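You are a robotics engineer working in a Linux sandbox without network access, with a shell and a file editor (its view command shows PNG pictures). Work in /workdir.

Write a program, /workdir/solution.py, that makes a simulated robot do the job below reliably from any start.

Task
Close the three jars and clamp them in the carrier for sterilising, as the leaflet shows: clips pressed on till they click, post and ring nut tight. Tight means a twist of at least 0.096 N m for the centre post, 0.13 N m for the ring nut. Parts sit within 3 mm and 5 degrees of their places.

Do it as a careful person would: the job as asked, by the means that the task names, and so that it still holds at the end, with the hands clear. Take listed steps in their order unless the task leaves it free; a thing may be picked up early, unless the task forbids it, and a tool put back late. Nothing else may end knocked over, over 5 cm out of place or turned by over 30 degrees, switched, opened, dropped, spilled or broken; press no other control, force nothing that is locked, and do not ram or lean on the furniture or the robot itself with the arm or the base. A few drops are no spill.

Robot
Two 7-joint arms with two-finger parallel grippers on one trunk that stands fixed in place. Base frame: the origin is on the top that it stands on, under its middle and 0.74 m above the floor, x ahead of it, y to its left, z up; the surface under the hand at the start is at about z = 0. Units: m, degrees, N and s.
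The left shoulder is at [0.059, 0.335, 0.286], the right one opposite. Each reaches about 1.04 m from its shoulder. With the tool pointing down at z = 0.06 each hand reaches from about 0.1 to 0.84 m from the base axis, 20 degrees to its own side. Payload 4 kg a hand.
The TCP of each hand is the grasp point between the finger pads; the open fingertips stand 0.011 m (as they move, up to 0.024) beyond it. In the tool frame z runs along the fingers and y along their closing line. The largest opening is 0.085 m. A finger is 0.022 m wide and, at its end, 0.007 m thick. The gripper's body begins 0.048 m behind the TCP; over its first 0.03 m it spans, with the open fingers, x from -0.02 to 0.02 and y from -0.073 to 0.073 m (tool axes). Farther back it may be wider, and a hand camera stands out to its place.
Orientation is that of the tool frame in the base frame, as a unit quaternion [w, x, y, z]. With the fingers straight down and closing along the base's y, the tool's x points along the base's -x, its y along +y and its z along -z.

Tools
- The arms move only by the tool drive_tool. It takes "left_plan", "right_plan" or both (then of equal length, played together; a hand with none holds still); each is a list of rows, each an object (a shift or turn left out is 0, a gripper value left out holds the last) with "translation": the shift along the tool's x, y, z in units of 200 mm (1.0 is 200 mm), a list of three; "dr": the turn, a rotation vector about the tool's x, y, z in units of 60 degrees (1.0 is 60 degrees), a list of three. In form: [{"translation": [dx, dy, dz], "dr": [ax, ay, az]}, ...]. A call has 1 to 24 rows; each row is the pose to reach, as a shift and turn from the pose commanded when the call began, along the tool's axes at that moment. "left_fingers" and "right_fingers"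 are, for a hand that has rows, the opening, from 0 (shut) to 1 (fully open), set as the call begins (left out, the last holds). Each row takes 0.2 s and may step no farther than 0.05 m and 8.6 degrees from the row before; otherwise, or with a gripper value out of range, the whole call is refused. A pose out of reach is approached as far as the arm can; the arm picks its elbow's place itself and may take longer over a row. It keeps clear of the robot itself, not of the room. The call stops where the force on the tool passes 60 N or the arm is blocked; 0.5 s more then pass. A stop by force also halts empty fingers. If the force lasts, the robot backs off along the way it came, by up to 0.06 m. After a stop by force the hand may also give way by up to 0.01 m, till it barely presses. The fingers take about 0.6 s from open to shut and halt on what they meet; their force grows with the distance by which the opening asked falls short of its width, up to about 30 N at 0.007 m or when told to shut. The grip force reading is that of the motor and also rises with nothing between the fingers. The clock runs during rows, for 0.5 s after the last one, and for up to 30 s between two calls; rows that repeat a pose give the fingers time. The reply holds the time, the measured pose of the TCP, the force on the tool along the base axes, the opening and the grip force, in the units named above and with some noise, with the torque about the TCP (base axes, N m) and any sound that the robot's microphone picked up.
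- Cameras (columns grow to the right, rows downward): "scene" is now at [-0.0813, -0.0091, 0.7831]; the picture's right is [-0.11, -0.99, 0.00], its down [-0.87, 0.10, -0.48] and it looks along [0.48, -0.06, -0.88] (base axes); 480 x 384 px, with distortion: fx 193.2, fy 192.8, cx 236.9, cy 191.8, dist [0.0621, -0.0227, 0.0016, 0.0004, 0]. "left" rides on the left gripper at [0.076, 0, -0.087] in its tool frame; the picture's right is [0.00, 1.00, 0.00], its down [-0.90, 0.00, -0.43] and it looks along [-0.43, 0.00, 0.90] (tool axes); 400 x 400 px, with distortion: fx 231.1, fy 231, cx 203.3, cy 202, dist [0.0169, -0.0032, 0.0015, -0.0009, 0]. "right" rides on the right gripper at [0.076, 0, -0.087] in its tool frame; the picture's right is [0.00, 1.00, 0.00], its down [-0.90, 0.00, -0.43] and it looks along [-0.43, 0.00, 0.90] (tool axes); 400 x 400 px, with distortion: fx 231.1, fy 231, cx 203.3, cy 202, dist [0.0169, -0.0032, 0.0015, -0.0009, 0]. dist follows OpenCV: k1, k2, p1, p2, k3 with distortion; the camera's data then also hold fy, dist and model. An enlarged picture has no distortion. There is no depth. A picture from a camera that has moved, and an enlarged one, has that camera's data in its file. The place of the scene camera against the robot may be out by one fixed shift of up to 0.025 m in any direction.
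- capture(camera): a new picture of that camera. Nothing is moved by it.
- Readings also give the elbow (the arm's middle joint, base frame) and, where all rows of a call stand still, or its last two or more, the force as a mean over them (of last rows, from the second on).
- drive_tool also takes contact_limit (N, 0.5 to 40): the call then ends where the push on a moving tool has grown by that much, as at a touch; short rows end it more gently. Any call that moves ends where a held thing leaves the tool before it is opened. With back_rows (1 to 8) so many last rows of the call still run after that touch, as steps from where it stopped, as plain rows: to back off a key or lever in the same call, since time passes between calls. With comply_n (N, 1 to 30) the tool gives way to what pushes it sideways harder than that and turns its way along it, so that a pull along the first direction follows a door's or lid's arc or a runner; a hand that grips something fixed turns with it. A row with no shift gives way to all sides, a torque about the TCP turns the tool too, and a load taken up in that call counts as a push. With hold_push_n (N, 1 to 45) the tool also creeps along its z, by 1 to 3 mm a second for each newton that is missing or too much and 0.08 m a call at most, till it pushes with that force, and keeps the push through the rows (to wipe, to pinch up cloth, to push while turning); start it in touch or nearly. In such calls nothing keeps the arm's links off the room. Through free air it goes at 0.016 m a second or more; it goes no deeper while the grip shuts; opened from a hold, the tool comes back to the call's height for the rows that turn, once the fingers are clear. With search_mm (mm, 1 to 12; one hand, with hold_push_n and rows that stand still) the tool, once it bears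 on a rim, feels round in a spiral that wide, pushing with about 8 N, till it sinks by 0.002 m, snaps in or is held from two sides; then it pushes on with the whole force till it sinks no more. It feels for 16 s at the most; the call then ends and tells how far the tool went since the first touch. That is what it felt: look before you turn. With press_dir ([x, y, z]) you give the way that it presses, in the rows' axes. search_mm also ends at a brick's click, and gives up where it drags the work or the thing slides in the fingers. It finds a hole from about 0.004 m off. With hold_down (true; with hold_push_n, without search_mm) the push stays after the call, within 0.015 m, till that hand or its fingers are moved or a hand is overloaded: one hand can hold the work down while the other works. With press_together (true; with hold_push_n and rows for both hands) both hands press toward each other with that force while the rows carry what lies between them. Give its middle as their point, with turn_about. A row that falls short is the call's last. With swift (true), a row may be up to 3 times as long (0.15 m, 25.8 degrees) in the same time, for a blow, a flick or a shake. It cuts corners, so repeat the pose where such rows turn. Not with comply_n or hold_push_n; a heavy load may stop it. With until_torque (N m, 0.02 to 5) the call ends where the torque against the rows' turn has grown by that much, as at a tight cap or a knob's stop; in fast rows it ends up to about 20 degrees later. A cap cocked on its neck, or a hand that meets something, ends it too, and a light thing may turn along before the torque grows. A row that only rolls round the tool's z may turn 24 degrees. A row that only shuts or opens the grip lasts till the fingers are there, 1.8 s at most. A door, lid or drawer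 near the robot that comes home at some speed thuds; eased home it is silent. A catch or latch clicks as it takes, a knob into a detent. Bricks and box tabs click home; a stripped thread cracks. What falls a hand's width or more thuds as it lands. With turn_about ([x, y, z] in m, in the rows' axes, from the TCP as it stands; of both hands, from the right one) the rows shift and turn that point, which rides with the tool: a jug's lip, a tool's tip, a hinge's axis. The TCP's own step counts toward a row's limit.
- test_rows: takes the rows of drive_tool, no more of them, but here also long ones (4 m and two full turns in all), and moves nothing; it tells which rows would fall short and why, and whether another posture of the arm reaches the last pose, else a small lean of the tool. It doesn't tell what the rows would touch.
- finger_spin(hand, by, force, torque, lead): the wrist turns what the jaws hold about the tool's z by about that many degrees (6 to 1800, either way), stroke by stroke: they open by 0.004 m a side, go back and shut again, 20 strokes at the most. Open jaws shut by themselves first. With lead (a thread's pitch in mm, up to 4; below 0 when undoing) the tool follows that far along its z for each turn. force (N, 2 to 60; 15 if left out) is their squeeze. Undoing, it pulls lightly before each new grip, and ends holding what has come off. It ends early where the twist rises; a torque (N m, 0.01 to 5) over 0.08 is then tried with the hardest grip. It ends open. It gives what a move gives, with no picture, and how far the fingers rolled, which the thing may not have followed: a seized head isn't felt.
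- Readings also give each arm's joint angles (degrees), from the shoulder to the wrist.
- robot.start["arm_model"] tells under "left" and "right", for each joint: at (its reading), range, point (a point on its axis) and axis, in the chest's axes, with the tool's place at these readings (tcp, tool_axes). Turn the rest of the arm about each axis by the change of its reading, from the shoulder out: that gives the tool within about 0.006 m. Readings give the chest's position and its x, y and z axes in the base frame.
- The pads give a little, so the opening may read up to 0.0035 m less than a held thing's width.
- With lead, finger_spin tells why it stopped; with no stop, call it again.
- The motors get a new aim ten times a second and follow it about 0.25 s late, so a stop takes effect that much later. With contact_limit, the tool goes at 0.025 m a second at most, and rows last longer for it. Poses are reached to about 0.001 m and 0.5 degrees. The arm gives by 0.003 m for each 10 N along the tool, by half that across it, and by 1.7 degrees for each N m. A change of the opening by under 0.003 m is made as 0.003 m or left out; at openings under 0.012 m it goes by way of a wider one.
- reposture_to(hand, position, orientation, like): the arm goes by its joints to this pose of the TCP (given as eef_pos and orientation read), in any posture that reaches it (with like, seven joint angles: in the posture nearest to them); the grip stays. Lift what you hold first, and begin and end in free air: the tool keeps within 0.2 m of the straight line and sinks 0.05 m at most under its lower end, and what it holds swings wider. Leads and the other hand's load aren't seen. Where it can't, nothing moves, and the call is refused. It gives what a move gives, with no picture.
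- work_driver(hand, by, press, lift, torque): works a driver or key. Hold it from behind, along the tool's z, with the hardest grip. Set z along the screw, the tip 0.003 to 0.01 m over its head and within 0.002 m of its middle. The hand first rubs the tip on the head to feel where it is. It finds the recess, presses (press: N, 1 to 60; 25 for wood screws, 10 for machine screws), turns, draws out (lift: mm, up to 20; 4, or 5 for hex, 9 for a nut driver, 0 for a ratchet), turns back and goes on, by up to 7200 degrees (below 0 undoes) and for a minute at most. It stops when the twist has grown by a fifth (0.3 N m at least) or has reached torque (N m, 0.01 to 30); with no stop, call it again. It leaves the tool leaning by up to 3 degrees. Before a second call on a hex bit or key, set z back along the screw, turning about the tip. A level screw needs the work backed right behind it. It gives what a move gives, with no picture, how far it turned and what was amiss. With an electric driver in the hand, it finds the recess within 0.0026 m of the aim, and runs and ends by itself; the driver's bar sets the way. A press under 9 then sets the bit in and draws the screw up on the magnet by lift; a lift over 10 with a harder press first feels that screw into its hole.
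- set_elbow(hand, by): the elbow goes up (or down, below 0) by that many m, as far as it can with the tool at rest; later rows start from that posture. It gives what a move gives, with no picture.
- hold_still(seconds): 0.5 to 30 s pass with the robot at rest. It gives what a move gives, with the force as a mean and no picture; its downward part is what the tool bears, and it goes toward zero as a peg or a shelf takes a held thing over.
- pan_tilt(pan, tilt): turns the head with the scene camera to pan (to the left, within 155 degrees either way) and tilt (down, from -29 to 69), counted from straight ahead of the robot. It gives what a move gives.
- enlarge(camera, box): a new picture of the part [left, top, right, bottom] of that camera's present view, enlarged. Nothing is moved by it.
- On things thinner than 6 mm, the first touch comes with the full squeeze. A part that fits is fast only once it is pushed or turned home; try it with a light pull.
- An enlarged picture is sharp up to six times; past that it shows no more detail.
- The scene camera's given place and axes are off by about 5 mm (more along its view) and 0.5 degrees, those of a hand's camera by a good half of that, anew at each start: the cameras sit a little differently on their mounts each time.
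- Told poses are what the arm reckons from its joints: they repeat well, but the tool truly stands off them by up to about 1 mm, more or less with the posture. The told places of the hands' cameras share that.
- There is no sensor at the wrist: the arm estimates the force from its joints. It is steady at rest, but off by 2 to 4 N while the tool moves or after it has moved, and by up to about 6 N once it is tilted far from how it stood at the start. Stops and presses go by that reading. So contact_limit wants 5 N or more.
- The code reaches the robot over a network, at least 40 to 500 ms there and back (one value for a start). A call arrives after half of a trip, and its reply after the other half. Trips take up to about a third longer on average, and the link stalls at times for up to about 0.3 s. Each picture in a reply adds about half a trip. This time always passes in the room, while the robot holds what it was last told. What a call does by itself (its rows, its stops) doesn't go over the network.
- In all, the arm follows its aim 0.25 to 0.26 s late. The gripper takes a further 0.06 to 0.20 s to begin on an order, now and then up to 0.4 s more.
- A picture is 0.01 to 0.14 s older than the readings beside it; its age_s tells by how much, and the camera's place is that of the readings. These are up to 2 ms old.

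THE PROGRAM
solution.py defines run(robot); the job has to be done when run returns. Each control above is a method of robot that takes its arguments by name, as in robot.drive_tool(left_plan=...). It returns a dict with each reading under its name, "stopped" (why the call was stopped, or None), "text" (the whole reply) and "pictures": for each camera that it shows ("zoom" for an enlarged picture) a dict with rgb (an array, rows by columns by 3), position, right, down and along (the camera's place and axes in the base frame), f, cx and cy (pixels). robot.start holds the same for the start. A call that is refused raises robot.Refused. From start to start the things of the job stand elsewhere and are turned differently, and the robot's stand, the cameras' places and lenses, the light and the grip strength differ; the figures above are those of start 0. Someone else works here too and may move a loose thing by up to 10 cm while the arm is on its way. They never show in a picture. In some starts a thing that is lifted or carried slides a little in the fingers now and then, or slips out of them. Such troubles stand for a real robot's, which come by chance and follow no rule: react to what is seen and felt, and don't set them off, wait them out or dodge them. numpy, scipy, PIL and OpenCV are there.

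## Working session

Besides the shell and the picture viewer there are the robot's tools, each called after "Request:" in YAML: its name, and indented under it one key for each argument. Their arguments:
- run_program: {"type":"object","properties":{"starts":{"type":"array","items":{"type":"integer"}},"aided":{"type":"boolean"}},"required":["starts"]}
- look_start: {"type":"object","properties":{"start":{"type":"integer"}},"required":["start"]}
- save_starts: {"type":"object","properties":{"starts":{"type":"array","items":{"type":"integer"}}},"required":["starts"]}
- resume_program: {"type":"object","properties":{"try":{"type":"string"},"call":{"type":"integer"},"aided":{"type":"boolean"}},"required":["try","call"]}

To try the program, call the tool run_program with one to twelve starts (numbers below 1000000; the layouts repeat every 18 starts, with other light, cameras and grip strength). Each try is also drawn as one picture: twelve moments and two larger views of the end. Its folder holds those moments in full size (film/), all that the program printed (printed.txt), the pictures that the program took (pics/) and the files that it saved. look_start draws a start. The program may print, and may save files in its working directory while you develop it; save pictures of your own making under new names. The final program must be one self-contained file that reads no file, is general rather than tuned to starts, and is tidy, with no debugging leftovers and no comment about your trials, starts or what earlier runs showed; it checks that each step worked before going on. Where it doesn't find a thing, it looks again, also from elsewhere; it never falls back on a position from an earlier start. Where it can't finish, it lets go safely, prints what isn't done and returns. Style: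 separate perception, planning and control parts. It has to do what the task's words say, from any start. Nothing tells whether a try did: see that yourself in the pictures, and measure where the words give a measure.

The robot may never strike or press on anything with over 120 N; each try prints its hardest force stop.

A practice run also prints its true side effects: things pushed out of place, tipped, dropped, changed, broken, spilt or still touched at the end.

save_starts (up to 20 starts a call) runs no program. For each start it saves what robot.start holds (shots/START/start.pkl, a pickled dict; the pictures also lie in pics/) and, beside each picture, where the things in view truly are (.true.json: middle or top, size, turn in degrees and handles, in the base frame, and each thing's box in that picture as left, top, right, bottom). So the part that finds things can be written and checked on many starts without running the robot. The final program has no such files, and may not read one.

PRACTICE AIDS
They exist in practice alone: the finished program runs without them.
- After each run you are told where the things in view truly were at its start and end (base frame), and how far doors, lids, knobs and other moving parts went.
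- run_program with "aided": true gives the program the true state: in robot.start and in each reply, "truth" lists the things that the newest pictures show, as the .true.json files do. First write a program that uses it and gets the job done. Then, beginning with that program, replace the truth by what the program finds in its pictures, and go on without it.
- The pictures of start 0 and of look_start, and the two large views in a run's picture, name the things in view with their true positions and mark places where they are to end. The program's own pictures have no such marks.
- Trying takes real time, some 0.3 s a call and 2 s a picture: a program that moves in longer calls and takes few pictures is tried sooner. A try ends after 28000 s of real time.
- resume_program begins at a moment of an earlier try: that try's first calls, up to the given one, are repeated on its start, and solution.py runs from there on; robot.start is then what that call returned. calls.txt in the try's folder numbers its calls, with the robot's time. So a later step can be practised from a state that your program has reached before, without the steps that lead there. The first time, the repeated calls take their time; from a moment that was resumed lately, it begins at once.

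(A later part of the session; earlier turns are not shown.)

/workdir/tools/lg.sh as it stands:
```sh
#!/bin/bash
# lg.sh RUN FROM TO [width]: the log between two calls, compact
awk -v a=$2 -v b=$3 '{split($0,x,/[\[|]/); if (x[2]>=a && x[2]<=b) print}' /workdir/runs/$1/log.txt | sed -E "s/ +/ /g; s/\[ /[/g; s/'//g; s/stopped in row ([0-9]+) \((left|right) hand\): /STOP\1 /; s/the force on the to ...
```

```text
truly, at the end (base frame, m): little coulis jar middle [0.433, -0.102, 0.059], turned -47.0 degrees; rubber seal middle [0.345, -0.056, 0.091], turned -90.0 degrees; glass lid middle [0.257, -0.253, 0.018], turned -68.0 degrees; little coulis jar middle [0.433, -0.007, 0.059], turned -73.0 degrees; rubber seal middle [0.723, 0.165, 0.027], turned -67.0 degrees; glass lid middle [0.372, -0.258, 0.018], turned -79.0 degrees; little coulis jar middle [0.349, -0.056, 0.059], turned 106.0 degrees; rubber seal middle [0.435, -0.004, 0.093], turned 141.0 degrees; glass lid middle [0.466, -0.265, 0.018], turned -4.0 degrees; three-armed holder middle [0.278, -0.13, 0.018], turned 90.0 degrees; spring clip middle [0.221, -0.363, 0.017], turned -126.0 degrees; spring clip middle [0.338, -0.348, 0.017], turned 93.0 degrees; spring clip middle [0.382, -0.408, 0.017], turned -90.0 degrees; centre post middle [0.405, -0.055, 0.087], turned -92.0 degrees; ring nut middle [0.25, -0.045, 0.037], turned -90.0 degrees; carrier base middle [0.405, -0.055, 0.025], turned -90.0 degrees
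[239|407s] survey board (364.4,-55.0,0.0|y0.0 t0.0) missing [] cpu 72.3
[264|571s] tighten 1412 682! 1! 1! True
[458|872s] SLID jar [-0.1 -0.1  5.1] [-0.1 -0.  -0. ]
[500|938s] REVIEW after jar ['0.64/1.40', '0.62/1.31', '0.67/1.39']
[514|961s] INJECT drop (355.3,58.2,125.0|y162.3 t0.0)
Setback: the seal has slipped out.
[539|995s] INJECT drop (460.2,39.7,125.0|y179.0 t0.0)
Setback: the seal has slipped out.
[586|1076s] INJECT drop (285.5,232.2,125.0|y-139.9 t0.0)
Setback: the seal has slipped out.
Setback: the fingers did not close on the seal.
Setback: the fingers did not close on the seal.
[686|1245s] !! drive_tool stopped in row 1 (left hand): the held thing left the tool; the commanded pose is now the measured o
Setback: the fingers did not close on the seal.
Setback: the seal catches on the jar's neck.
Setback: the fingers did not close on the seal.
Setback: the fingers did not close on the seal.
Setback: the fingers did not close on the seal.
[849|1512s] SLID seal [ 1.4 -0.5  4. ] [-0.7 -7.8  0.4]
[853|1516s] SLID seal [-0.5 -0.7  3.4] [-1.1 -5.4  0.9]
Setback: the seal has slid too far in the fingers.
[890|1590s] !! reposture_to stopped (left hand): the held thing left the tool; the commanded pose is now the measured one
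Setback: the left arm was stopped: stopped (left hand): the held thing left the tool; the commanded pose is now the measured one.
Setback: the fingers did not close on the seal.
[1128|1999s] ^^^^^^^^^^^^^^^^^^^^^^
  File "solution.py", line 2876, in make
    _make(self,move)
    ~~~~~^^^^^^^^^^^
  File "solution.py", line 2828, in make
    _make(self,move); seat=move.seat
    ~~~~~^^^^^^^^^^^
  File "solution.py", line 2685, in make
    self.handler.clear_hand(move.arm)
    ~~~~~~~~~~~~~~~~~~~~~~~^^^^^^^^^^
  File "solution.py", line 2823, in clear
    if D.setbacks>globals().get('LIMIT',9): raise Enough()
                                            ^^^^^^^^^^^^^^
<run_path>.Enough

[1128|1999s] END real 50 min cpu 5 min rss 372 MB

start 133: the program ran to its end; ended at 2560 s after 1494 calls; force stops 0; side effects: none; picture: runs/033_start133/film.png
truly, at the start (base frame, m): little coulis jar middle [0.221, 0.144, 0.05], turned 83.0 degrees; rubber seal middle [0.219, 0.235, 0.019], turned -90.0 degrees; glass lid middle [0.163, -0.253, 0.017], turned 122.0 degrees; little coulis jar middle [0.315, 0.13, 0.05], turned -90.0 degrees; rubber seal middle [0.315, 0.235, 0.019], turned -90.0 degrees; glass lid middle [0.315, -0.24, 0.018], turned -90.0 degrees; little coulis jar middle [0.449, 0.111, 0.05], turned -157.0 degrees; rubber seal middle [0.411, 0.235, 0.019], turned -90.0 degrees; glass lid middle [0.411, -0.24, 0.018], turned -90.0 degrees; three-armed holder middle [0.228, -0.13, 0.018], turned 90.0 degrees; spring clip middle [0.254, -0.41, 0.017], turned -32.0 degrees; spring clip middle [0.315, -0.345, 0.03], turned -90.0 degrees; spring clip middle [0.378, -0.341, 0.017], turned -169.0 degrees; centre post middle [0.205, 0.015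, 0.072], turned -90.0 degrees; ring nut middle [0.167, 0.057, 0.014], turned 69.0 degrees; jar carrier leaflet middle [0.58, -0.22, 0.133], turned -90.0 degrees
truly, at the end (base frame, m): little coulis jar middle [0.383, -0.104, 0.059], turned 22.0 degrees; rubber seal middle [0.384, -0.002, 0.091], turned 149.0 degrees; glass lid middle [0.383, -0.104, 0.1], turned 19.0 degrees; little coulis jar middle [0.299, -0.056, 0.059], turned -118.0 degrees; rubber seal middle [0.295, -0.056, 0.091], turned 92.0 degrees; glass lid middle [0.299, -0.056, 0.1], turned -120.0 degrees; little coulis jar middle [0.382, -0.005, 0.059], turned -174.0 degrees; rubber seal middle [0.385, -0.108, 0.091], turned 30.0 degrees; glass lid middle [0.381, -0.005, 0.1], turned 21.0 degrees; three-armed holder middle [0.36, -0.043, 0.131], turned 151.0 degrees; spring clip middle [0.383, -0.104, 0.102], turned -89.0 degrees; spring clip middle [0.382, -0.005, 0.102], turned 89.0 degrees; spring clip middle [0.299, -0.056, 0.102], turned 92.0 degrees; centre post middle [0.355, -0.055, 0.087], turned -157.0 degrees; ring nut middle [0.355, -0.055, 0.166], turned 11.0 degrees; little blue t-shirt middle [0.436, 0.433, 0.035], its own corners (two of the hem, then the upper outer ends) [[0.361, 0.435, 0.002], [0.427, 0.44, 0.001], [0.489, 0.342, 0.001], [0.378, 0.515, 0.001]], the middle of its top edge [0.525, 0.41, 0.002], 21% lying open
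[358|595s] survey board (315.1,-54.9,0.0|y0.0 t0.0) missing [] cpu 122.7
[386|760s] tighten 1412 682! 1! 0! True
[472|876s] SLID jar [-1.4  0.   5. ] [-0.1 -0.6  0. ]
[475|882s] SLID jar [-0.3  0.   0.9] [ 0.8  3.2 -0. ]
[479|885s] SLID jar [-12.7  -0.2   2.7] [ -4.1 -16.4   0. ]
Setback: the jar has slid too far in the fingers.
[485|895s] SLID jar [-0.7 -0.1  0.7] [-0.4 -1.6  0. ]
[519|947s] SLID jar [-2.8  0.   5.5] [0.5 0.7 0. ]
Setback: the jar finds nothing to rest on.
[604|1063s] REVIEW after jar ['0.53/1.11', '0.57/1.26', '0.62/1.21']
[619|1090s] INJECT drop (398.9,65.7,125.0|y-153.9 t0.0)
Setback: the seal has slipped out.
[647|1137s] INJECT drop (387.6,46.1,125.0|y-141.4 t0.0)
Setback: the seal has slipped out.
[706|1232s] INJECT drop (251.3,3.5,125.0|y-132.3 t0.0)
Setback: the seal has slipped out.
[917|1572s] REVIEW after seal ['0.54/1.10', '0.57/1.22', '0.53/1.10']
[1039|1758s] REVIEW after lid ['0.56/0.79', '0.53/0.58', '0.53/0.76']
[1304|2178s] REVIEW after clip ['0.58/0.43', '0.58/0.40', '0.59/0.56']
[1363|2264s] REVIEW after holder ['0.56/0.57', '0.54/0.66', '0.58/0.56']
[1488|2550s] tighten 2172 10! 2! 2! True
[1494|2560s] END real 73 min cpu 5 min rss 372 MB
```

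```bash
cd /workdir; tools/lg.sh 033_start108 845 990 190 | grep -vE "\] view|drive r 5 \[|drive l 5 \[" | head -110 | cut -c1-175
```

```text
[846|1435s] fit held_nut 0.82/201 c1.12 (186.7,-7.2,40.6|y87.6 t91.0) d [0. -0. -0.] 0.0 TRUE(212,-8,39|y88 t91 z25-53)
[846|1435s] fit held_nut 0.82/202 c1.12 (186.8,-7.2,40.9|y87.5 t91.6) d [0.1 -0. -0. ] 0.7 TRUE(212,-8,39|y88 t91 z25-53)
[846|1435s] pick cpu 0.6
[847|1441s] . drive r 23 [378.9 -306.5 52.8] F [0.2, -2.4, -0.3] Mz -0.11 o 0.0276 g 32.6 
[849|1442s] fit held_nut 0.80/201 c1.02 (369.9,-314.9,34.2|y-30.1 t23.2) d [-0. -0. 0.] 0.0 TRUE(365,-324,57|y-30 t23 z27-88)
[849|1442s] fit held_nut 0.81/203 c1.02 (369.9,-314.8,34.0|y-30.0 t23.8) d [-0.1 -0.1 -0.3] 0.7 TRUE(365,-324,57|y-30 t23 z27-88)
[850|1445s] . drive r 10 {cl: 6.0} [379.3 -306.4 36.2] F [-0.3, -0.6, 0.5] Mz 0.18 o 0.0276 g 32.7 [STOP8 touch]
[850|1445s] lower 2.0 mm above cpu 0.0
[851|1446s] . drive r 1 {fingers: 0.562} [379.3 -306.4 36.1] F [-0.2, -0.7, -0.1] Mz 0.18 o 0.0481 g 0.1 
[852|1447s] . drive r 3 [403.7 -279.6 63.1] F [1.2, -2.1, -0.4] Mz -0.23 o 0.0481 g 0.0 
[853|1449s] . drive r 6 [400.2 -304.6 186.4] F [1.0, -0.4, -0.6] Mz -0.12 o 0.0481 g 0.0 
[856|1454s] . drive r 6 [384.3 -93. 180.7] F [1.0, -1.7, -2.1] Mz -0.17 o 0.0481 g 0.1 
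[859|1460s] . drive r 19 [515.3 -274.6 226.7] F [-0.2, 0.2, -1.2] Mz -0.08 o 0.0481 g 0.0 
[861|1461s] identify nut 0.85 c1.03 (370.5,-315.4,10.6|y156.4 t0.2) mid [370.5 -315.5 37.2] TRUE(371,-316,37|y-23 t0 z10-64) [855, 858, 861]
[861|1461s] next_move right nut (370.5,-315.5,10.0|y156.4 t0.0) w6/0 pitch 0->0 SEAT (405.5,-55.0,139.0|y-120.6 t0.0) cost 91 cpu 0.6
[862|1465s] . drive r 1 {fingers: 0.216} [515.1 -272.6 227.1] F [0.5, -0.6, -0.5] Mz -0.14 o 0.0179 g 0.1 
[865|1469s] . drive r 1 [370.2 -315.5 98. ] F [-0.4, -0.3, -0.1] Mz 0.14 o 0.0179 g 0.0 
[867|1470s] fit nut 0.86/165 c1.07 (371.3,-316.3,10.8|y156.4 t0.0) d [0.9 -0.8 0.8] 0.0 TRUE(371,-316,37|y-23 t0 z10-64)
[868|1473s] . drive r 5 {cl: 8} [371.5 -316.4 52.9] F [0.8, -0.2, 1.4] Mz -0.1 o 0.0179 g 0.0 
[870|1475s] . drive r 1 {fingers: 0.0} [371.5 -316.5 53.2] F [0.8, -1.0, 1.1] Mz -0.12 o 0.0069 g 32.7 
[872|1476s] fit nut 0.80/98 c0.77 (371.4,-316.9,10.4|y156.1 t0.0) d [0.1 -0.6 0.4] 0.3 TRUE(370,-316,37|y-23 t0 z10-64)
[872|1476s] fit held_nut 0.81/98 c0.93 (371.6,-317.1,10.7|y156.1 t0.1) d [0.1 -0.1 0.7] 0.1 TRUE(370,-316,37|y-23 t0 z10-64)
[872|1476s] measure_hold hold (-0.2,0.4,43.2|y-179.6 t179.7) seen (0.0,0.5,42.5|y-179.6 t179.9) cpu 0.2
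[873|1478s] . drive r 4 [371.7 -316. 78.8] F [0.0, -0.7, 1.1] Mz -0.23 o 0.0069 g 32.4 
[875|1479s] fit held_nut 0.33/99 c0.34 (371.6,-316.7,36.3|y156.0 t0.2) d [-0. -0. -0.] 0.0 TRUE(373,-317,37|y-24 t0 z10-64)
[875|1479s] fit held_nut 0.38/98 c0.32 (370.3,-316.1,34.8|y155.9 t1.3) d [-0.7 0.2 -1.6] 1.5 TRUE(373,-317,37|y-24 t0 z10-64)
[875|1479s] fit held_nut 0.39/113 c0.43 (371.5,-316.7,29.2|y156.2 t2.0) d [-0.8 0.3 -2.2] 1.8 TRUE(373,-317,37|y-24 t0 z10-64)
[875|1479s] fit held_nut 0.54/129 c0.36 (372.1,-316.7,20.7|y156.1 t1.2) d [1.1 -0.4 -5.7] 1.4 TRUE(373,-317,37|y-24 t0 z10-64)
[875|1479s] fit held_nut 0.58/131 c0.53 (370.4,-316.0,16.7|y155.9 t6.9) d [1.8 -0.7 -4.8] 7.1 TRUE(373,-317,37|y-24 t0 z10-64)
[875|1479s] fit held_nut 0.59/139 c0.55 (372.1,-316.7,13.0|y155.7 t1.1) d [1.1 -0.3 -3.4] 1.4 TRUE(373,-317,37|y-24 t0 z10-64)
[875|1479s] fit held_nut 0.90/39 c0.56 (354.9,-309.5,46.3|y155.5 t23.5) d [-0.9 0.3 6.5] 0.5 TRUE(373,-317,37|y-24 t0 z10-64)
[875|1479s] fit held_nut 0.74/45 c0.71 (361.9,-312.5,46.6|y155.4 t10.4) d [-2.1 0.9 9.5] 1.5 TRUE(373,-317,37|y-24 t0 z10-64)
[875|1479s] fit held_nut 0.45/131 c0.43 (375.2,-318.0,27.7|y156.0 t6.1) d [-2. 0.9 -9.2] 6.1 TRUE(373,-317,37|y-24 t0 z10-64)
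[875|1479s] fit held_nut 0.56/141 c0.67 (378.0,-319.9,21.3|y156.3 t7.4) d [-2.4 0.9 -16.7] 16.9 TRUE(373,-317,37|y-24 t0 z10-64)
[875|1479s] SLID nut [-5.7 0. -9.9] [0.1 -10.7 -0.6]
[875|1479s] pick cpu 1.1
[878|1485s] . drive r 4 [406.5 -50.5 201.3] F [-0.7, -1.3, 0.3] Mz -0.15 o 0.0076 g 32.8 
[880|1486s] fit held_nut 0.54/50 c0.41 (405.1,-54.9,166.8|y-120.6 t0.5) d [-0. 0. -0.] 0.0 TRUE(409,-63,163|y51 t44 z126-199)
[880|1486s] fit held_nut 0.62/54 c0.43 (404.9,-55.0,162.5|y-120.5 t1.3) d [-0.3 -0.5 -4.3] 0.9 TRUE(409,-63,163|y51 t44 z126-199)
[880|1486s] fit held_nut 0.53/56 c0.41 (406.2,-52.9,156.0|y-120.3 t5.4) d [-0.1 -0. -6. ] 5.0 TRUE(409,-63,163|y51 t44 z126-199)
[880|1486s] fit held_nut 0.57/65 c0.40 (407.1,-51.1,153.8|y-120.1 t9.0) d [0. 0.4 -3.3] 8.6 TRUE(409,-63,163|y51 t44 z126-199)
[880|1486s] fit held_nut 0.65/72 c0.46 (406.9,-52.3,143.7|y-120.5 t6.7) d [0.1 0.2 -8.3] 6.2 TRUE(409,-63,163|y51 t44 z126-199)
[880|1486s] fit held_nut 0.64/71 c0.43 (406.6,-52.8,141.8|y-120.9 t6.1) d [-0.1 -0. -5.1] 5.6 TRUE(409,-63,163|y51 t44 z126-199)
[880|1486s] fit held_nut 0.50/42 c0.22 (395.6,-71.6,175.5|y-121.6 t32.5) d [-1. -2. 2.2] 9.0 TRUE(409,-63,163|y51 t44 z126-199)
[880|1486s] fit held_nut 0.58/48 c0.35 (401.8,-60.4,162.9|y-120.4 t7.5) d [-0.8 -1.2 -5.2] 4.1 TRUE(409,-63,163|y51 t44 z126-199)
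[880|1486s] fit held_nut 0.64/73 c0.56 (408.0,-49.3,152.9|y-120.3 t12.0) d [-0.4 -0.4 -13.8] 0.6 TRUE(409,-63,163|y51 t44 z126-199)
[880|1486s] fit held_nut 0.65/73 c0.55 (408.1,-48.9,153.9|y-120.2 t12.0) d [-1.1 -1.6 -12.4] 12.4 TRUE(409,-63,163|y51 t44 z126-199)
[880|1486s] SLID nut [-1.7 -0.2 14.5] [-0.4 11.6 0.3]
[881|1486s] fit holder 0.22/193 c0.25 (405.3,-53.4,122.6|y-60.6 t0.0) d [-0.2 1.6 -0.2] 0.1 TRUE(417,-60,131|y64 t0 z123-139)
[882|1489s] . drive r 1 [427.2 -63.7 209.1] F [0.0, -0.9, -1.4] Mz -0.09 o 0.0076 g 32.8 
[884|1490s] fit holder 0.32/231 c0.32 (405.1,-53.8,122.7|y-60.9 t0.0) d [-0.3 1.2 -0.1] 0.3 TRUE(417,-60,131|y64 t0 z123-139)
[885|1491s] . drive r 1 [406.3 -51.4 200.8] F [0.7, -1.3, 0.0] Mz -0.03 o 0.0076 g 32.9 
[886|1492s] . drive r 1 [383.6 -39. 209.5] F [0.4, -0.5, -0.5] Mz -0.15 o 0.0076 g 32.9 
[888|1493s] fit holder 0.30/231 c0.27 (405.1,-54.3,122.6|y-61.4 t0.0) d [-0.4 0.7 -0.2] 0.8 TRUE(416,-60,131|y61 t0 z123-139)
[889|1494s] . drive r 1 [406.7 -51.2 200.1] F [-0.5, -2.1, -1.4] Mz -0.11 o 0.0076 g 33.1 
[889|1494s] line_up SETBACK the holder does not show where it should be
[889|1494s] CLEAR HAND <run_path>.Setback: the holder does not show where it should be
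[890|1496s] . drive r 3 {cl: 20} [406. -51.1 229.8] F [0.3, -0.3, -1.9] Mz -0.24 o 0.0076 g 32.3 
[892|1497s] fit held_nut 0.50/71 c0.38 (406.9,-49.6,182.4|y-120.2 t11.6) d [-0. -0.1 0. ] 0.0 TRUE(407,-64,193|y51 t46 z156-229)
[892|1497s] fit held_nut 0.59/63 c0.42 (406.8,-50.2,192.5|y-120.6 t12.6) d [-0.4 -1. 10. ] 1.0 TRUE(407,-64,193|y51 t46 z156-229)
[892|1497s] fit held_nut 0.53/66 c0.43 (406.5,-50.5,181.7|y-120.2 t12.6) d [-0.7 -1.3 4.2] 1.0 TRUE(407,-64,193|y51 t46 z156-229)
[892|1497s] fit held_nut 0.56/89 c0.38 (407.2,-49.2,172.2|y-120.0 t12.7) d [-0. 0. -0.3] 1.1 TRUE(407,-64,193|y51 t46 z156-229)
[892|1497s] fit held_nut 0.51/116 c0.42 (408.3,-47.3,165.0|y-119.8 t16.2) d [0.3 0.5 -2.9] 4.6 TRUE(407,-64,193|y51 t46 z156-229)
[892|1497s] fit held_nut 0.50/119 c0.42 (408.3,-47.2,164.8|y-119.9 t16.5) d [0.2 0.5 1.9] 4.9 TRUE(407,-64,193|y51 t46 z156-229)
[892|1497s] fit held_nut 0.58/51 c0.38 (399.8,-61.9,187.9|y-120.0 t2.0) d [0.2 0.4 2.9] 10.4 TRUE(407,-64,193|y51 t46 z156-229)
[892|1497s] fit held_nut 0.65/51 c0.44 (402.1,-57.9,183.3|y-120.3 t1.8) d [-0.4 -0.6 0.2] 2.2 TRUE(407,-64,193|y51 t46 z156-229)
[892|1497s] fit held_nut 0.50/108 c0.43 (411.6,-41.7,185.3|y-120.2 t25.0) d [-0.5 -1.1 1.2] 1.4 TRUE(407,-64,193|y51 t46 z156-229)
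[892|1497s] fit held_nut 0.35/142 c0.11 (415.5,-34.4,182.9|y-120.4 t33.3) d [-0.5 -0.8 -3.8] 2.3 TRUE(407,-64,193|y51 t46 z156-229)
[895|1502s] . drive r 2 [378.6 -319.8 76.5] F [1.2, -1.2, -0.4] Mz -0.12 o 0.0076 g 33.0 
[897|1504s] fit held_nut 0.49/71 c0.38 (371.9,-316.9,30.0|y156.2 t0.3) d [-0. 0. 0.] 0.0 TRUE(359,-320,43|y-35 t56 z8-78)
[897|1504s] fit held_nut 0.67/62 c0.45 (372.0,-316.9,38.6|y155.5 t1.2) d [0.8 -0.3 8.6] 1.7 TRUE(359,-320,43|y-35 t56 z8-78)
[897|1504s] fit held_nut 0.51/81 c0.43 (373.0,-317.1,24.7|y156.5 t3.1) d [-0.1 0.2 -0.3] 2.8 TRUE(359,-320,43|y-35 t56 z8-78)
[897|1504s] fit held_nut 0.46/96 c0.39 (373.3,-317.1,20.6|y156.3 t4.2) d [-0.3 0.4 0.5] 3.9 TRUE(359,-320,43|y-35 t56 z8-78)
[897|1504s] fit held_nut 0.46/99 c0.39 (373.2,-317.0,20.2|y156.3 t4.2) d [-0.3 0.4 5.1] 3.8 TRUE(359,-320,43|y-35 t56 z8-78)
[897|1504s] fit held_nut 0.39/109 c0.36 (371.3,-316.5,16.0|y156.4 t0.5) d [-0.2 0.3 6. ] 0.9 TRUE(359,-320,43|y-35 t56 z8-78)
[897|1504s] fit held_nut 0.56/51 c0.25 (360.0,-311.6,38.9|y156.2 t11.6) d [0.1 0. 3.6] 12.1 TRUE(359,-320,43|y-35 t56 z8-78)
[897|1504s] fit held_nut 0.60/52 c0.35 (364.3,-313.4,30.1|y156.1 t8.2) d [-0.2 0.2 -2.2] 3.4 TRUE(359,-320,43|y-35 t56 z8-78)
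[897|1504s] fit held_nut 0.51/109 c0.36 (380.4,-320.2,33.9|y155.4 t10.5) d [0. 0.1 4.6] 2.0 TRUE(359,-320,43|y-35 t56 z8-78)
[897|1504s] fit held_nut 0.33/137 c0.19 (389.9,-324.3,38.1|y155.8 t25.1) d [-0.5 0.2 6.9] 1.0 TRUE(359,-320,43|y-35 t56 z8-78)
[898|1506s] . drive r 10 {cl: 6.0} [379.5 -319.2 69.6] F [0.5, -0.1, -1.9] Mz -0.04 o 0.0076 g 32.3 [STOP5 touch]
[898|1506s] lower 11.9 mm above cpu 0.0
[899|1507s] . drive r 1 {fingers: 0.311} [379. -319.6 70.4] F [1.0, -0.9, -1.0] Mz -0.06 o 0.0265 g 0.0 
[900|1509s] . drive r 3 [378.9 -319.6 115. ] F [1.1, -1.3, 0.1] Mz -0.21 o 0.0265 g 0.0 
[902|1510s] fit nut 0.24/193 c0.20 (372.6,-313.3,22.2|y154.9 t4.3) d [-1.4 2.1 0.3] 4.5 TRUE(376,-304,20|y-94 t106 z-1-41)
[904|1514s] . drive r 3 [342.3 -90.8 239.7] F [-0.4, -1.2, 0.1] Mz -0.1 o 0.0265 g 0.1 
[909|1520s] . drive r 3 [314. 98.2 294.1] F [0.7, -2.5, 0.1] Mz -0.1 o 0.0265 g 0.0 
[911|1522s] find_carrier (404.5,-54.8,10.0|y59.4 t0.0) cpu 1.5
[913|1526s] . drive r 2 [358.3 -138.5 231.8] F [1.4, 0.3, 0.6] Mz -0.19 o 0.0265 g 0.1 
[917|1531s] . drive r 3 [404.3 91.3 253.7] F [1.4, -2.0, 1.5] Mz -0.2 o 0.0265 g 0.1 
[922|1538s] . drive r 2 [200.7 -112.9 253.1] F [1.1, -1.5, 2.4] Mz -0.07 o 0.0265 g 0.1 
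[924|1539s] fit jar 0.60/1203 c0.60 (349.4,-54.9,21.0|y-29.8 t0.4) d [-1.1 1.5 2.3] 0.4 TRUE(349,-55,59|y-30 t0 z19-99)
[926|1543s] . drive r 2 [464.5 -180.1 232.2] F [-0.2, -0.9, 1.3] Mz -0.15 o 0.0265 g 0.0 
[931|1550s] . drive r 1 [306.9 -139.2 272.9] F [0.6, -1.4, 0.6] Mz -0.15 o 0.0265 g 0.1 
[939|1562s] . drive r 4 [378.1 -255.2 252.6] F [0.5, -0.7, 0.1] Mz 0.0 o 0.0265 g 0.0 
[941|1563s] fit jar 0.52/1070 c0.68 (433.6,-104.8,19.9|y0.2 t1.2) d [-0.4 1.1 1.2] 1.2 TRUE(434,-104,59|y177 t0 z19-99)
[943|1568s] . drive r 3 [360.1 24.4 232.9] F [0.9, 0.1, 0.4] Mz -0.13 o 0.0265 g 0.0 
[946|1572s] . drive r 6 [460.2 -163.8 253.1] F [-0.1, -0.9, 0.4] Mz -0.04 o 0.0265 g 0.1 
[952|1580s] . drive r 4 [263.2 -64.9 233.6] F [-0.9, -2.5, 0.2] Mz -0.11 o 0.0265 g 0.1 
[954|1582s] fit jar 0.54/1131 c0.62 (433.6,-6.1,20.5|y-29.6 t0.7) d [-1.2 1. 1.8] 0.7 TRUE(434,-6,59|y152 t0 z19-99)
[954|1582s] check_carrier [nut] cpu 8.0
[957|1592s] . drive r 24 [419.6 -279.2 208.9] F [0.8, -0.5, -0.8] Mz -0.05 o 0.0265 g 0.0 
[958|1594s] . drive r 6 [448.1 -317.7 205.2] F [1.2, 0.0, 0.7] Mz -0.07 o 0.0265 g 0.1 
[969|1615s] . drive r 21 [426.6 -99.3 191.7] F [-0.2, -2.4, -0.5] Mz 0.15 o 0.0265 g 0.1 
[973|1620s] . drive r 3 [249.4 -188.8 206.7] F [1.6, -2.1, 0.0] Mz -0.13 o 0.0265 g 0.1 
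[975|1621s] identify nut 0.86 c1.05 (349.7,-301.8,28.2|y85.7 t106.0) mid [375.2 -303.6 20.9] TRUE(376,-304,20|y-94 t106 z-1-41) [960, 971, 975]
[975|1621s] next_move right nut (349.7,-301.8,27.2|y85.7 t106.0) w28/0 pitch 31->53 DOWN (360.0,-316.4,15.2|y30.0 t22.0) cost 384 cpu 5.5
[976|1629s] . drive r 1 {fingers: 0.468} [249.3 -188.8 206.6] F [1.4, -2.0, 0.1] Mz -0.1 o 0.0396 g 0.0 
[980|1638s] . drive r 16 [389.9 -306.4 94. ] F [1.0, -0.7, -1.1] Mz 0.02 o 0.0396 g 0.1 
[982|1639s] fit nut 0.82/213 c0.98 (351.1,-302.5,27.5|y85.5 t106.0) d [1.4 -0.8 0.3] 0.2 TRUE(376,-304,20|y-94 t106 z-1-41)
[983|1642s] . drive r 7 {cl: 8} [368.7 -304.1 43.1] F [1.6, -1.2, 0.4] Mz -0.01 o 0.0396 g 0.1 
```

```bash
cd /workdir; for r in 127 129 130 131 132; do echo "== $r"; grep -nE "next_move (left|right) seal|SETBACK|identify seal|STOP|touch" runs/033_start$r/log.txt | awk -F'[[|]' '$2>0' | grep -vE "hold_push|lower" | sed -E 's/^[0-9]+://; s/ +/ /g' | awk -v r=$r 'BEGIN{lo[127]=462;lo[129]=986;lo[130]=546;lo[131]=944;lo[132]=586}{split($0,x,/[\[|]/); if (x[2]>=lo[r]) print}' | grep -E "next_move|identify" | cut -c1-150 | head -7; done
```

```text
== 127
[476|983s] identify seal 0.75 c1.03 (341.4,32.6,18.2|y174.8 t12.8) mid [337.7 33.2 18.9] TRUE(338,33,17|y-97 t12 z6-28) [468, 471, 476]
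[476|983s] next_move left seal (411.9,65.4,15.0|y167.9 t9.5) w10/0 pitch 17->15 SEAT (433.0,-5.6,89.2|y60.2 t0.0) cost 1048 cpu 0.4
[493|1014s] identify seal 0.81 c1.03 (339.6,216.8,17.3|y-158.6 t9.1) mid [336.1 215.4 18. ] TRUE(336,216,16|y-68 t8 z8-24) [487, 490, 493]
[503|1039s] identify seal 0.72 c0.92 (410.9,65.1,16.5|y167.8 t9.4) mid [407.4 66.1 17.7] TRUE(408,66,16|y-102 t10 z9-23) [496, 499, 503]
[522|1075s] identify seal 0.75 c1.02 (341.2,33.0,17.7|y175.0 t13.0) mid [337.5 33.5 18.4] TRUE(338,33,17|y-97 t12 z6-28) [506, 509, 522]
[533|1101s] next_move left seal (410.9,65.1,15.0|y167.8 t9.4) w10/0 pitch 16->15 SEAT (433.0,-5.6,89.2|y60.2 t0.0) cost 1102 cpu 0.5
[549|1132s] identify seal 0.81 c1.02 (339.7,216.7,17.2|y-158.6 t8.5) mid [336.3 215.2 17.9] TRUE(336,216,16|y-68 t8 z8-24) [543, 546, 549]
== 129
[998|2099s] identify seal 0.82 c1.15 (376.9,168.6,16.6|y-162.5 t10.8) mid [373.5 167.3 18. ] TRUE(374,167,17|y-73 t10 z9-25) [992, 995, 998]
[998|2099s] next_move left seal (376.9,168.6,15.7|y-162.5 t10.8) w10/0 pitch 11->0 SEAT (432.1,-54.9,89.2|y60.3 t0.0) cost 861 cpu 0.5
[1017|2134s] identify seal 0.83 c1.18 (377.0,168.7,17.2|y-163.4 t10.7) mid [373.6 167.5 18.5] TRUE(374,167,17|y-73 t10 z9-25) [1011, 1014, 1017]
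[1017|2134s] next_move left seal (377.0,168.7,15.7|y-163.4 t10.7) w10/0 pitch 20->15 SEAT (432.1,-54.9,89.2|y60.3 t0.0) cost 1121 cpu 0.5
[1035|2163s] identify seal 0.82 c1.14 (377.0,168.8,16.8|y-164.4 t10.8) mid [373.6 167.6 18.3] TRUE(374,167,17|y-75 t10 z9-25) [1029, 1032, 1035]
[1035|2163s] next_move left seal (377.0,168.8,15.8|y-164.4 t10.8) w10/0 pitch 11->0 SEAT (432.1,-54.9,89.2|y60.3 t0.0) cost 1239 cpu 0.4
[1053|2196s] identify seal 0.83 c1.16 (377.3,168.8,17.3|y-165.8 t10.7) mid [373.9 167.7 18.7] TRUE(375,167,17|y-76 t10 z9-25) [1047, 1050, 1053]
== 130
[556|1005s] identify seal 0.31 c0.23 (382.0,6.0,105.6|y91.8 t9.0) mid [382. 9.8 106.3] TRUE(402,54,17|y-54 t9 z8-25) [550, 553, 556]
[590|1064s] identify seal 0.20 c0.12 (281.4,-82.8,28.2|y-161.7 t40.8) mid [278.9 -84.4 30.6] TRUE(402,54,17|y-54 t9 z8-25) [566, 577, 590]
[600|1082s] identify seal 0.81 c1.06 (404.7,56.2,16.1|y-145.1 t9.4) mid [401.8 54.4 17.9] TRUE(402,54,17|y-54 t9 z8-25) [594, 597, 600]
[609|1097s] identify seal 0.24 c0.17 (344.6,152.6,27.0|y156.3 t38.8) mid [341.5 154.5 26. ] TRUE(334,180,16|y142 t172 z8-24) [603, 606, 609]
[618|1113s] identify seal 0.28 c0.12 (399.4,61.4,116.3|y24.0 t34.7) mid [402.5 62.1 118.5] TRUE(402,54,17|y-54 t9 z8-25) [612, 615, 618]
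[618|1113s] identify seal 0.26 c0.11 (407.3,69.9,103.0|y48.4 t38.0) mid [408.9 73. 104.7] TRUE(402,54,17|y-54 t9 z8-25) [612, 615, 618]
[631|1138s] identify seal 0.18 c0.17 (328.7,-89.9,38.5|y-30.7 t22.9) mid [332. -91.9 38.2] TRUE(402,54,17|y-54 t9 z8-25) [622, 625, 631]
== 131
[956|1688s] identify seal 0.79 c1.03 (233.4,198.6,15.9|y141.1 t8.7) mid [230.6 200.7 17.5] TRUE(231,200,16|y-129 t9 z8-24) [950, 953, 956]
[956|1688s] next_move left seal (435.5,210.2,14.5|y-132.5 t8.4) w10/0 pitch 8->0 SEAT (383.5,-6.1,89.2|y60.8 t0.0) cost 742 cpu 0.3
[974|1714s] identify seal 0.84 c1.07 (434.6,210.8,15.8|y-132.5 t8.3) mid [432.3 208. 17.1] TRUE(433,208,16|y-42 t9 z9-22) [968, 971, 974]
[974|1714s] next_move left seal (434.6,210.8,14.4|y-132.5 t8.3) w10/0 pitch 8->0 SEAT (383.5,-6.1,89.2|y60.8 t0.0) cost 952 cpu 0.3
[993|1745s] identify seal 0.82 c1.06 (435.1,210.2,16.2|y-132.4 t8.7) mid [432.8 207.5 17.5] TRUE(433,208,16|y-42 t9 z9-22) [987, 990, 993]
[993|1745s] next_move left seal (435.1,210.2,14.6|y-132.4 t8.7) w10/0 pitch 9->0 SEAT (383.5,-6.1,89.2|y60.8 t0.0) cost 1167 cpu 0.3
[1012|1774s] identify seal 0.84 c1.08 (434.2,211.0,16.0|y-132.5 t8.4) mid [431.9 208.2 17.3] TRUE(433,208,16|y-42 t9 z9-22) [1006, 1009, 1012]
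== 132
[599|1094s] identify seal 0.82 c1.03 (285.1,232.0,17.1|y-137.5 t9.3) mid [282.7 229.5 18.7] TRUE(283,230,17|y-48 t9 z8-25) [593, 596, 599]
[599|1094s] next_move left seal (349.3,58.5,10.0|y147.5 t0.0) w10/0 pitch 15->15 SEAT (433.4,-6.8,89.2|y60.0 t0.0) cost 924 cpu 0.6
[641|1172s] next_move left seal (285.1,232.0,15.0|y-137.5 t9.3) w10/0 pitch 23->15 SEAT (347.2,-55.1,89.2|y-180.0 t0.0) cost 692 cpu 0.3
[660|1200s] identify seal 0.81 c1.06 (286.3,231.9,16.9|y-140.4 t9.8) mid [283.8 229.6 18.6] TRUE(284,230,17|y-51 t9 z8-25) [654, 657, 660]
[660|1200s] next_move left seal (286.3,231.9,15.2|y-140.4 t9.8) w10/0 pitch 10->0 SEAT (347.2,-55.1,89.2|y-180.0 t0.0) cost 774 cpu 0.3
[678|1230s] identify seal 0.84 c1.05 (285.5,231.3,16.7|y-136.8 t9.4) mid [283.1 228.8 18.3] TRUE(283,229,17|y-47 t9 z8-25) [672, 675, 678]
[678|1230s] next_move left seal (285.5,231.3,15.0|y-136.8 t9.4) w10/0 pitch 22->15 SEAT (347.2,-55.1,89.2|y-180.0 t0.0) cost 1139 cpu 0.3
```

```bash
cd /workdir; tools/lg.sh 033_start127 476 484 200 | cut -c1-200;  tools/lg.sh 033_start129 999 1008 200; tools/lg.sh 033_start131 957 966 200; tools/lg.sh 033_start132 642 651 200; tools/lg.sh 033_start132 603 611 200
```

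```text
[476|983s] view left cpu 0.7
[476|983s] identify seal 0.75 c1.03 (341.4,32.6,18.2|y174.8 t12.8) mid [337.7 33.2 18.9] TRUE(338,33,17|y-97 t12 z6-28) [468, 471, 476]
[476|983s] next_move left seal (411.9,65.4,15.0|y167.9 t9.5) w10/0 pitch 17->15 SEAT (433.0,-5.6,89.2|y60.2 t0.0) cost 1048 cpu 0.4
[477|986s] . drive l 1 {fingers: 0.259} [188.3 61.8 207.6] F [-0.4, 0.8, -1.2] Mz 0.15 o 0.022 g 0.1 
[478|988s] . drive l 5 [268.2 69.8 166.1] F [-2.5, 0.8, -1.2] Mz 0.18 o 0.022 g 0.0 
[479|990s] . drive l 7 [387.6 83.6 96.6] F [-1.5, -0.5, -1.1] Mz 0.36 o 0.022 g 0.0 
[481|992s] fit seal 0.78/145 c0.81 (410.7,66.1,18.1|y167.8 t9.5) d [-1.2 0.6 3.1] 0.1 TRUE(408,66,16|y-102 t10 z9-23)
[482|995s] . drive l 7 {cl: 8} [385. 82.6 78.4] F [-0.9, 2.4, -0.5] Mz 0.29 o 0.022 g 0.2 [STOP4 touch]
[483|996s] . drive l 1 {fingers: 0.259} [385.1 82.5 78.5] F [-0.9, 2.4, -0.8] Mz 0.29 o 0.022 g 0.0 
[484|997s] . drive l 3 [397.3 87.9 121.8] F [-1.6, 1.0, -0.8] Mz 0.22 o 0.022 g 0.1 
[484|997s] pick SETBACK the hand met something on its way to the seal
[484|997s] CLEAR HAND <run_path>.Setback: the hand met something on its way to the seal
[999|2102s] . drive l 1 {fingers: 0.259} [531.1 117.2 208. ] F [-1.2, 1.0, 0.8] Mz -0.04 o 0.0221 g 0.2 
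[1000|2108s] . drive l 24 [368.5 139.1 119.3] F [-1.4, 0.4, 0.9] Mz -0.03 o 0.0221 g 0.0 
[1001|2110s] . drive l 5 [341.6 143. 96.1] F [-2.6, 0.2, 1.0] Mz 0.03 o 0.0221 g 0.0 
[1003|2111s] fit seal 0.81/146 c0.82 (376.1,168.1,18.1|y-162.5 t10.8) d [-0.7 -0.5 2.4] 0.1 TRUE(374,167,17|y-73 t10 z9-25)
[1004|2115s] . drive l 6 {cl: 8} [336.9 150. 43. ] F [-2.1, 1.6, 0.8] Mz -0.07 o 0.0221 g 0.1 
[1006|2117s] . drive l 1 {fingers: 0.0} [336.8 150. 43. ] F [-2.2, 1.6, 0.7] Mz -0.07 o 0.0 g 27.9 
[1007|2119s] . drive l 1 {fingers: 0.259} [336.8 150. 42.9] F [-2.3, 1.6, 0.8] Mz -0.06 o 0.0221 g 0.0 
[1008|2120s] . drive l 3 [341.3 142.6 86.9] F [-1.3, 0.1, 0.3] Mz -0.25 o 0.0221 g 0.1 
[1008|2120s] pick SETBACK the fingers did not close on the seal
[1008|2120s] CLEAR HAND <run_path>.Setback: the fingers did not close on the seal
[957|1691s] . drive l 1 {fingers: 0.259} [442.2 161.4 191.1] F [0.9, -0.2, 0.9] Mz 0.05 o 0.0218 g 0.0 
[958|1693s] . drive l 6 [413.8 171.6 95. ] F [0.8, 1.0, 0.1] Mz 0.01 o 0.0218 g 0.0 
[960|1694s] fit seal 0.74/144 c0.64 (434.2,209.1,17.0|y-132.5 t8.5) d [-1.3 -1.2 2.5] 0.0 TRUE(433,208,16|y-43 t9 z9-22)
[961|1697s] . drive l 6 {cl: 8} [407.2 173.7 40.2] F [0.3, 1.0, 1.3] Mz 0.17 o 0.0218 g 0.0 
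[963|1699s] . drive l 1 {fingers: 0.0} [407.3 173.7 40.6] F [0.3, 1.2, 1.4] Mz 0.17 o 0.0 g 25.9 
[964|1700s] . drive l 1 {fingers: 0.259} [407.3 173.7 40.5] F [0.5, 1.2, 1.3] Mz 0.18 o 0.0218 g 0.1 
[965|1701s] . drive l 3 [413.2 170.3 85.4] F [1.9, 2.2, -1.7] Mz 0.03 o 0.0218 g 0.1 
[965|1701s] pick SETBACK the fingers did not close on the seal
[965|1701s] CLEAR HAND <run_path>.Setback: the fingers did not close on the seal
[966|1703s] . drive l 5 [441. 286. 188.2] F [1.2, -0.1, 0.5] Mz -0.06 o 0.0218 g 0.0 
[642|1174s] . drive l 1 {fingers: 0.259} [434.5 -6.4 149. ] F [-0.4, -1.9, -1.5] Mz -0.05 o 0.0224 g 0.1 
[643|1176s] . drive l 8 [276.6 214.9 96.6] F [0.3, -2.2, -1.3] Mz -0.06 o 0.0224 g 0.0 
[645|1177s] fit seal 0.80/281 c1.09 (285.9,232.6,16.4|y-137.5 t9.3) d [0.7 0.6 1.4] 0.0 TRUE(283,230,17|y-48 t9 z8-25)
[646|1180s] . drive l 6 {cl: 8} [262.9 208.1 45.2] F [-0.7, -1.9, 0.7] Mz 0.01 o 0.0224 g 0.1 
[648|1183s] . drive l 2 [262.7 207.1 46.4] F [-1.3, -2.1, 0.7] Mz -0.05 o 0.0224 g 0.0 
[649|1184s] . drive l 1 {fingers: 0.0} [262.8 207.2 46.4] F [-1.5, -2.2, 0.7] Mz -0.07 o 0.0 g 27.6 
[650|1185s] . drive l 1 {fingers: 0.259} [262.7 207.2 46.3] F [-0.7, -2.4, 0.5] Mz -0.12 o 0.0221 g 0.0 
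[651|1186s] . drive l 3 [278.3 214.5 88.2] F [-1.8, -2.0, -1.8] Mz -0.13 o 0.0221 g 0.1 
[651|1186s] pick SETBACK the fingers did not close on the seal
[651|1186s] CLEAR HAND <run_path>.Setback: the fingers did not close on the seal
[603|1109s] . drive l 2 [326.9 72.7 94.8] F [-0.6, -0.5, 0.0] Mz -0.1 o 0.0221 g 0.1 
[605|1110s] fit seal 0.77/142 c0.71 (348.7,59.5,12.7|y148.1 t0.0) d [-0.6 0.9 2.7] 0.6 TRUE(346,61,11|y-122 t0 z10-13)
[606|1114s] . drive l 7 {cl: 8} [317.3 79.7 37.7] F [-2.3, -0.5, -0.6] Mz 0.0 o 0.0221 g 0.1 
[608|1117s] . drive l 4 {cl: 6.0} [317.3 79.7 36.1] F [-3.4, -0.9, 3.8] Mz -0.01 o 0.0221 g 0.3 
[609|1118s] . drive l 1 {fingers: 0.0} [317.6 79.3 36.3] F [-1.9, -1.6, 5.9] Mz -0.04 o 0.0101 g 34.0 
[611|1119s] fit seal 0.64/36 c0.39 (349.7,59.4,10.1|y147.3 t0.0) d [1.1 -0.1 0.1] 0.7 TRUE(346,61,11|y-122 t0 z10-13)
[611|1119s] fit held_seal 0.63/36 c0.37 (350.0,59.2,10.1|y147.3 t1.1) d [0.2 -0.2 0. ] 1.1 TRUE(346,61,11|y-122 t0 z10-13)
[611|1119s] measure_hold hold (-43.1,0.5,15.9|y0.9 t165.3) seen (-43.4,0.5,15.7|y0.9 t164.2) cpu 0.2
```

```bash
cd /workdir; cat > tools/ev.sh <<'EOF'
#!/bin/bash
# ev.sh RUN FROM TO: the events between two calls
/workdir/tools/lg.sh $1 $2 $3 ${4:-150} | grep -E "next_move (left|right)|CLEAR|DONE|measure_hold|SLID|INJECT|\] press |line_up \(" | sed -E 's/ cpu.*//; s/<run_path>.Setback: //; s/\|[0-9]+s\]/]/'
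EOF
chmod +x tools/ev.sh; tools/ev.sh 033_start128 458 625; echo; tools/ev.sh 033_start132 599 895
```

```text
[459] CLEAR HAND the seal has slipped out
[470] next_move left seal (272.4,234.4,18.0|y179.8 t0.0) w10/0 pitch 25->25 SEAT (431.9,-5.3,89.2|y60.3 t0.0) cost 467
[479] measure_hold hold (42.0,-0.5,5.8|y179.9 t155.0) seen (41.6,-0.5,4.5|y-179.9 t154.8)
[490] line_up (431.7,-6.3,89.2|y60.3 t0.0)
[500] press -0.0 mm above
[506] press -0.0 mm above
[518] DONE seal (431.7,-6.3,89.2|y60.3 t0.0) TRUE(435,-3,91|y151 t0 z90-93)
[518] next_move left seal (423.3,77.3,10.0|y124.0 t0.0) w10/0 pitch 0->0 SEAT (347.2,-55.1,89.2|y-179.7 t0.0) cost 681
[528] measure_hold hold (-45.6,-0.2,24.1|y-0.2 t179.7) seen (-45.5,-0.2,25.2|y-0.2 t177.6)
[539] line_up (346.4,-54.3,89.2|y-179.7 t0.0)
[541] CLEAR HAND the seal catches on the jars neck
[556] next_move left seal (346.6,-55.5,96.0|y-173.9 t8.6) w10/0 pitch 9->0 SEAT (346.4,-54.3,89.2|y-179.7 t0.0) cost 217
[565] measure_hold hold (45.1,0.3,20.8|y-178.7 t179.6) seen (45.0,0.3,22.4|y-178.5 t178.6)
[575] line_up (347.4,-53.8,89.2|y-179.7 t0.0)
[585] press -0.2 mm above
[592] press -0.0 mm above
[595] DONE seal (347.4,-53.8,89.2|y-179.7 t0.0) TRUE(345,-56,91|y-90 t0 z90-93)
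[595] next_move left seal (348.8,189.4,10.0|y-132.4 t0.0) w10/0 pitch 15->15 SEAT (433.2,-104.5,89.2|y-59.7 t0.0) cost 807
[605] measure_hold hold (-44.2,0.1,15.1|y-0.4 t164.8) seen (-44.4,0.1,14.0|y-0.4 t159.8)
[619] line_up (433.5,-104.2,89.2|y-59.7 t0.0)

[599] next_move left seal (349.3,58.5,10.0|y147.5 t0.0) w10/0 pitch 15->15 SEAT (433.4,-6.8,89.2|y60.0 t0.0) cost 924
[611] measure_hold hold (-43.1,0.5,15.9|y0.9 t165.3) seen (-43.4,0.5,15.7|y0.9 t164.2)
[622] line_up (433.9,-6.3,89.2|y60.0 t0.0)
[632] press -0.2 mm above
[638] press -0.5 mm above
[641] DONE seal (433.9,-6.3,89.2|y60.0 t0.0) TRUE(436,-3,91|y151 t0 z90-93)
[641] next_move left seal (285.1,232.0,15.0|y-137.5 t9.3) w10/0 pitch 23->15 SEAT (347.2,-55.1,89.2|y-180.0 t0.0) cost 692
[651] CLEAR HAND the fingers did not close on the seal
[660] next_move left seal (286.3,231.9,15.2|y-140.4 t9.8) w10/0 pitch 10->0 SEAT (347.2,-55.1,89.2|y-180.0 t0.0) cost 774
[669] CLEAR HAND the fingers did not close on the seal
[678] next_move left seal (285.5,231.3,15.0|y-136.8 t9.4) w10/0 pitch 22->15 SEAT (347.2,-55.1,89.2|y-180.0 t0.0) cost 1139
[688] CLEAR HAND the fingers did not close on the seal
[698] next_move left seal (284.6,231.1,17.2|y-131.3 t13.7) w10/0 pitch 14->0 SEAT (347.2,-55.1,89.2|y-180.0 t0.0) cost 1220
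[709] measure_hold hold (-47.5,1.1,24.5|y-0.1 t179.8) seen (-47.8,1.0,24.3|y-0.3 t177.6)
[720] line_up (347.3,-55.2,89.2|y-180.0 t0.0)
[722] CLEAR HAND the seal catches on the jars neck
[734] next_move left seal (346.9,-55.0,96.6|y-173.9 t9.4) w10/0 pitch 7->15 SEAT (347.3,-55.2,89.2|y-180.0 t0.0) cost 1031
[743] measure_hold hold (42.8,0.5,12.3|y180.0 t165.3) seen (43.0,0.6,12.9|y-179.9 t166.4)
[753] line_up (349.2,-56.1,89.2|y-180.0 t0.0)
[763] press 0.1 mm above
[770] press -0.0 mm above
[773] DONE seal (349.2,-56.1,89.2|y-180.0 t0.0) TRUE(345,-56,91|y-90 t0 z90-93)
[773] next_move left seal (440.6,39.4,32.8|y175.1 t48.4) w10/0 pitch 28->20 DOWN (367.4,136.8,10.0|y-150.0 t0.0) cost 496
[783] CLEAR HAND the fingers did not close on the seal
[792] next_move left seal (440.1,40.1,32.2|y165.2 t46.8) w10/0 pitch 47->0 DOWN (467.4,133.3,10.0|y150.0 t0.0) cost 505
[801] CLEAR HAND the fingers did not close on the seal
[811] next_move left seal (440.6,44.7,27.9|y162.5 t35.9) w10/0 pitch 16->20 DOWN (467.4,133.3,10.0|y150.0 t0.0) cost 486
[820] CLEAR HAND the fingers did not close on the seal
[830] next_move left seal (440.6,48.6,21.4|y156.7 t22.0) w10/0 pitch 21->15 SEAT (433.1,-104.6,89.2|y-60.0 t0.0) cost 907
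[842] measure_hold hold (42.3,0.9,12.8|y-179.6 t165.4) seen (42.2,1.2,10.6|y-179.2 t162.4)
[849] SLID seal [1.4 -0.5 4. ] [-0.7 -7.8 0.4]
[853] SLID seal [-0.5 -0.7 3.4] [-1.1 -5.4 0.9]
[853] CLEAR HAND the seal has slid too far in the fingers
[872] next_move left seal (442.2,49.7,21.1|y160.5 t21.3) w10/0 pitch 23->15 SEAT (432.8,-103.6,89.2|y-60.0 t0.0) cost 939
[883] measure_hold hold (-44.8,0.7,16.4|y0.6 t165.1) seen (-45.1,0.7,14.0|y0.6 t155.9)
[890] CLEAR HAND the left arm was stopped: stopped (left hand): the held thing left the tool
```

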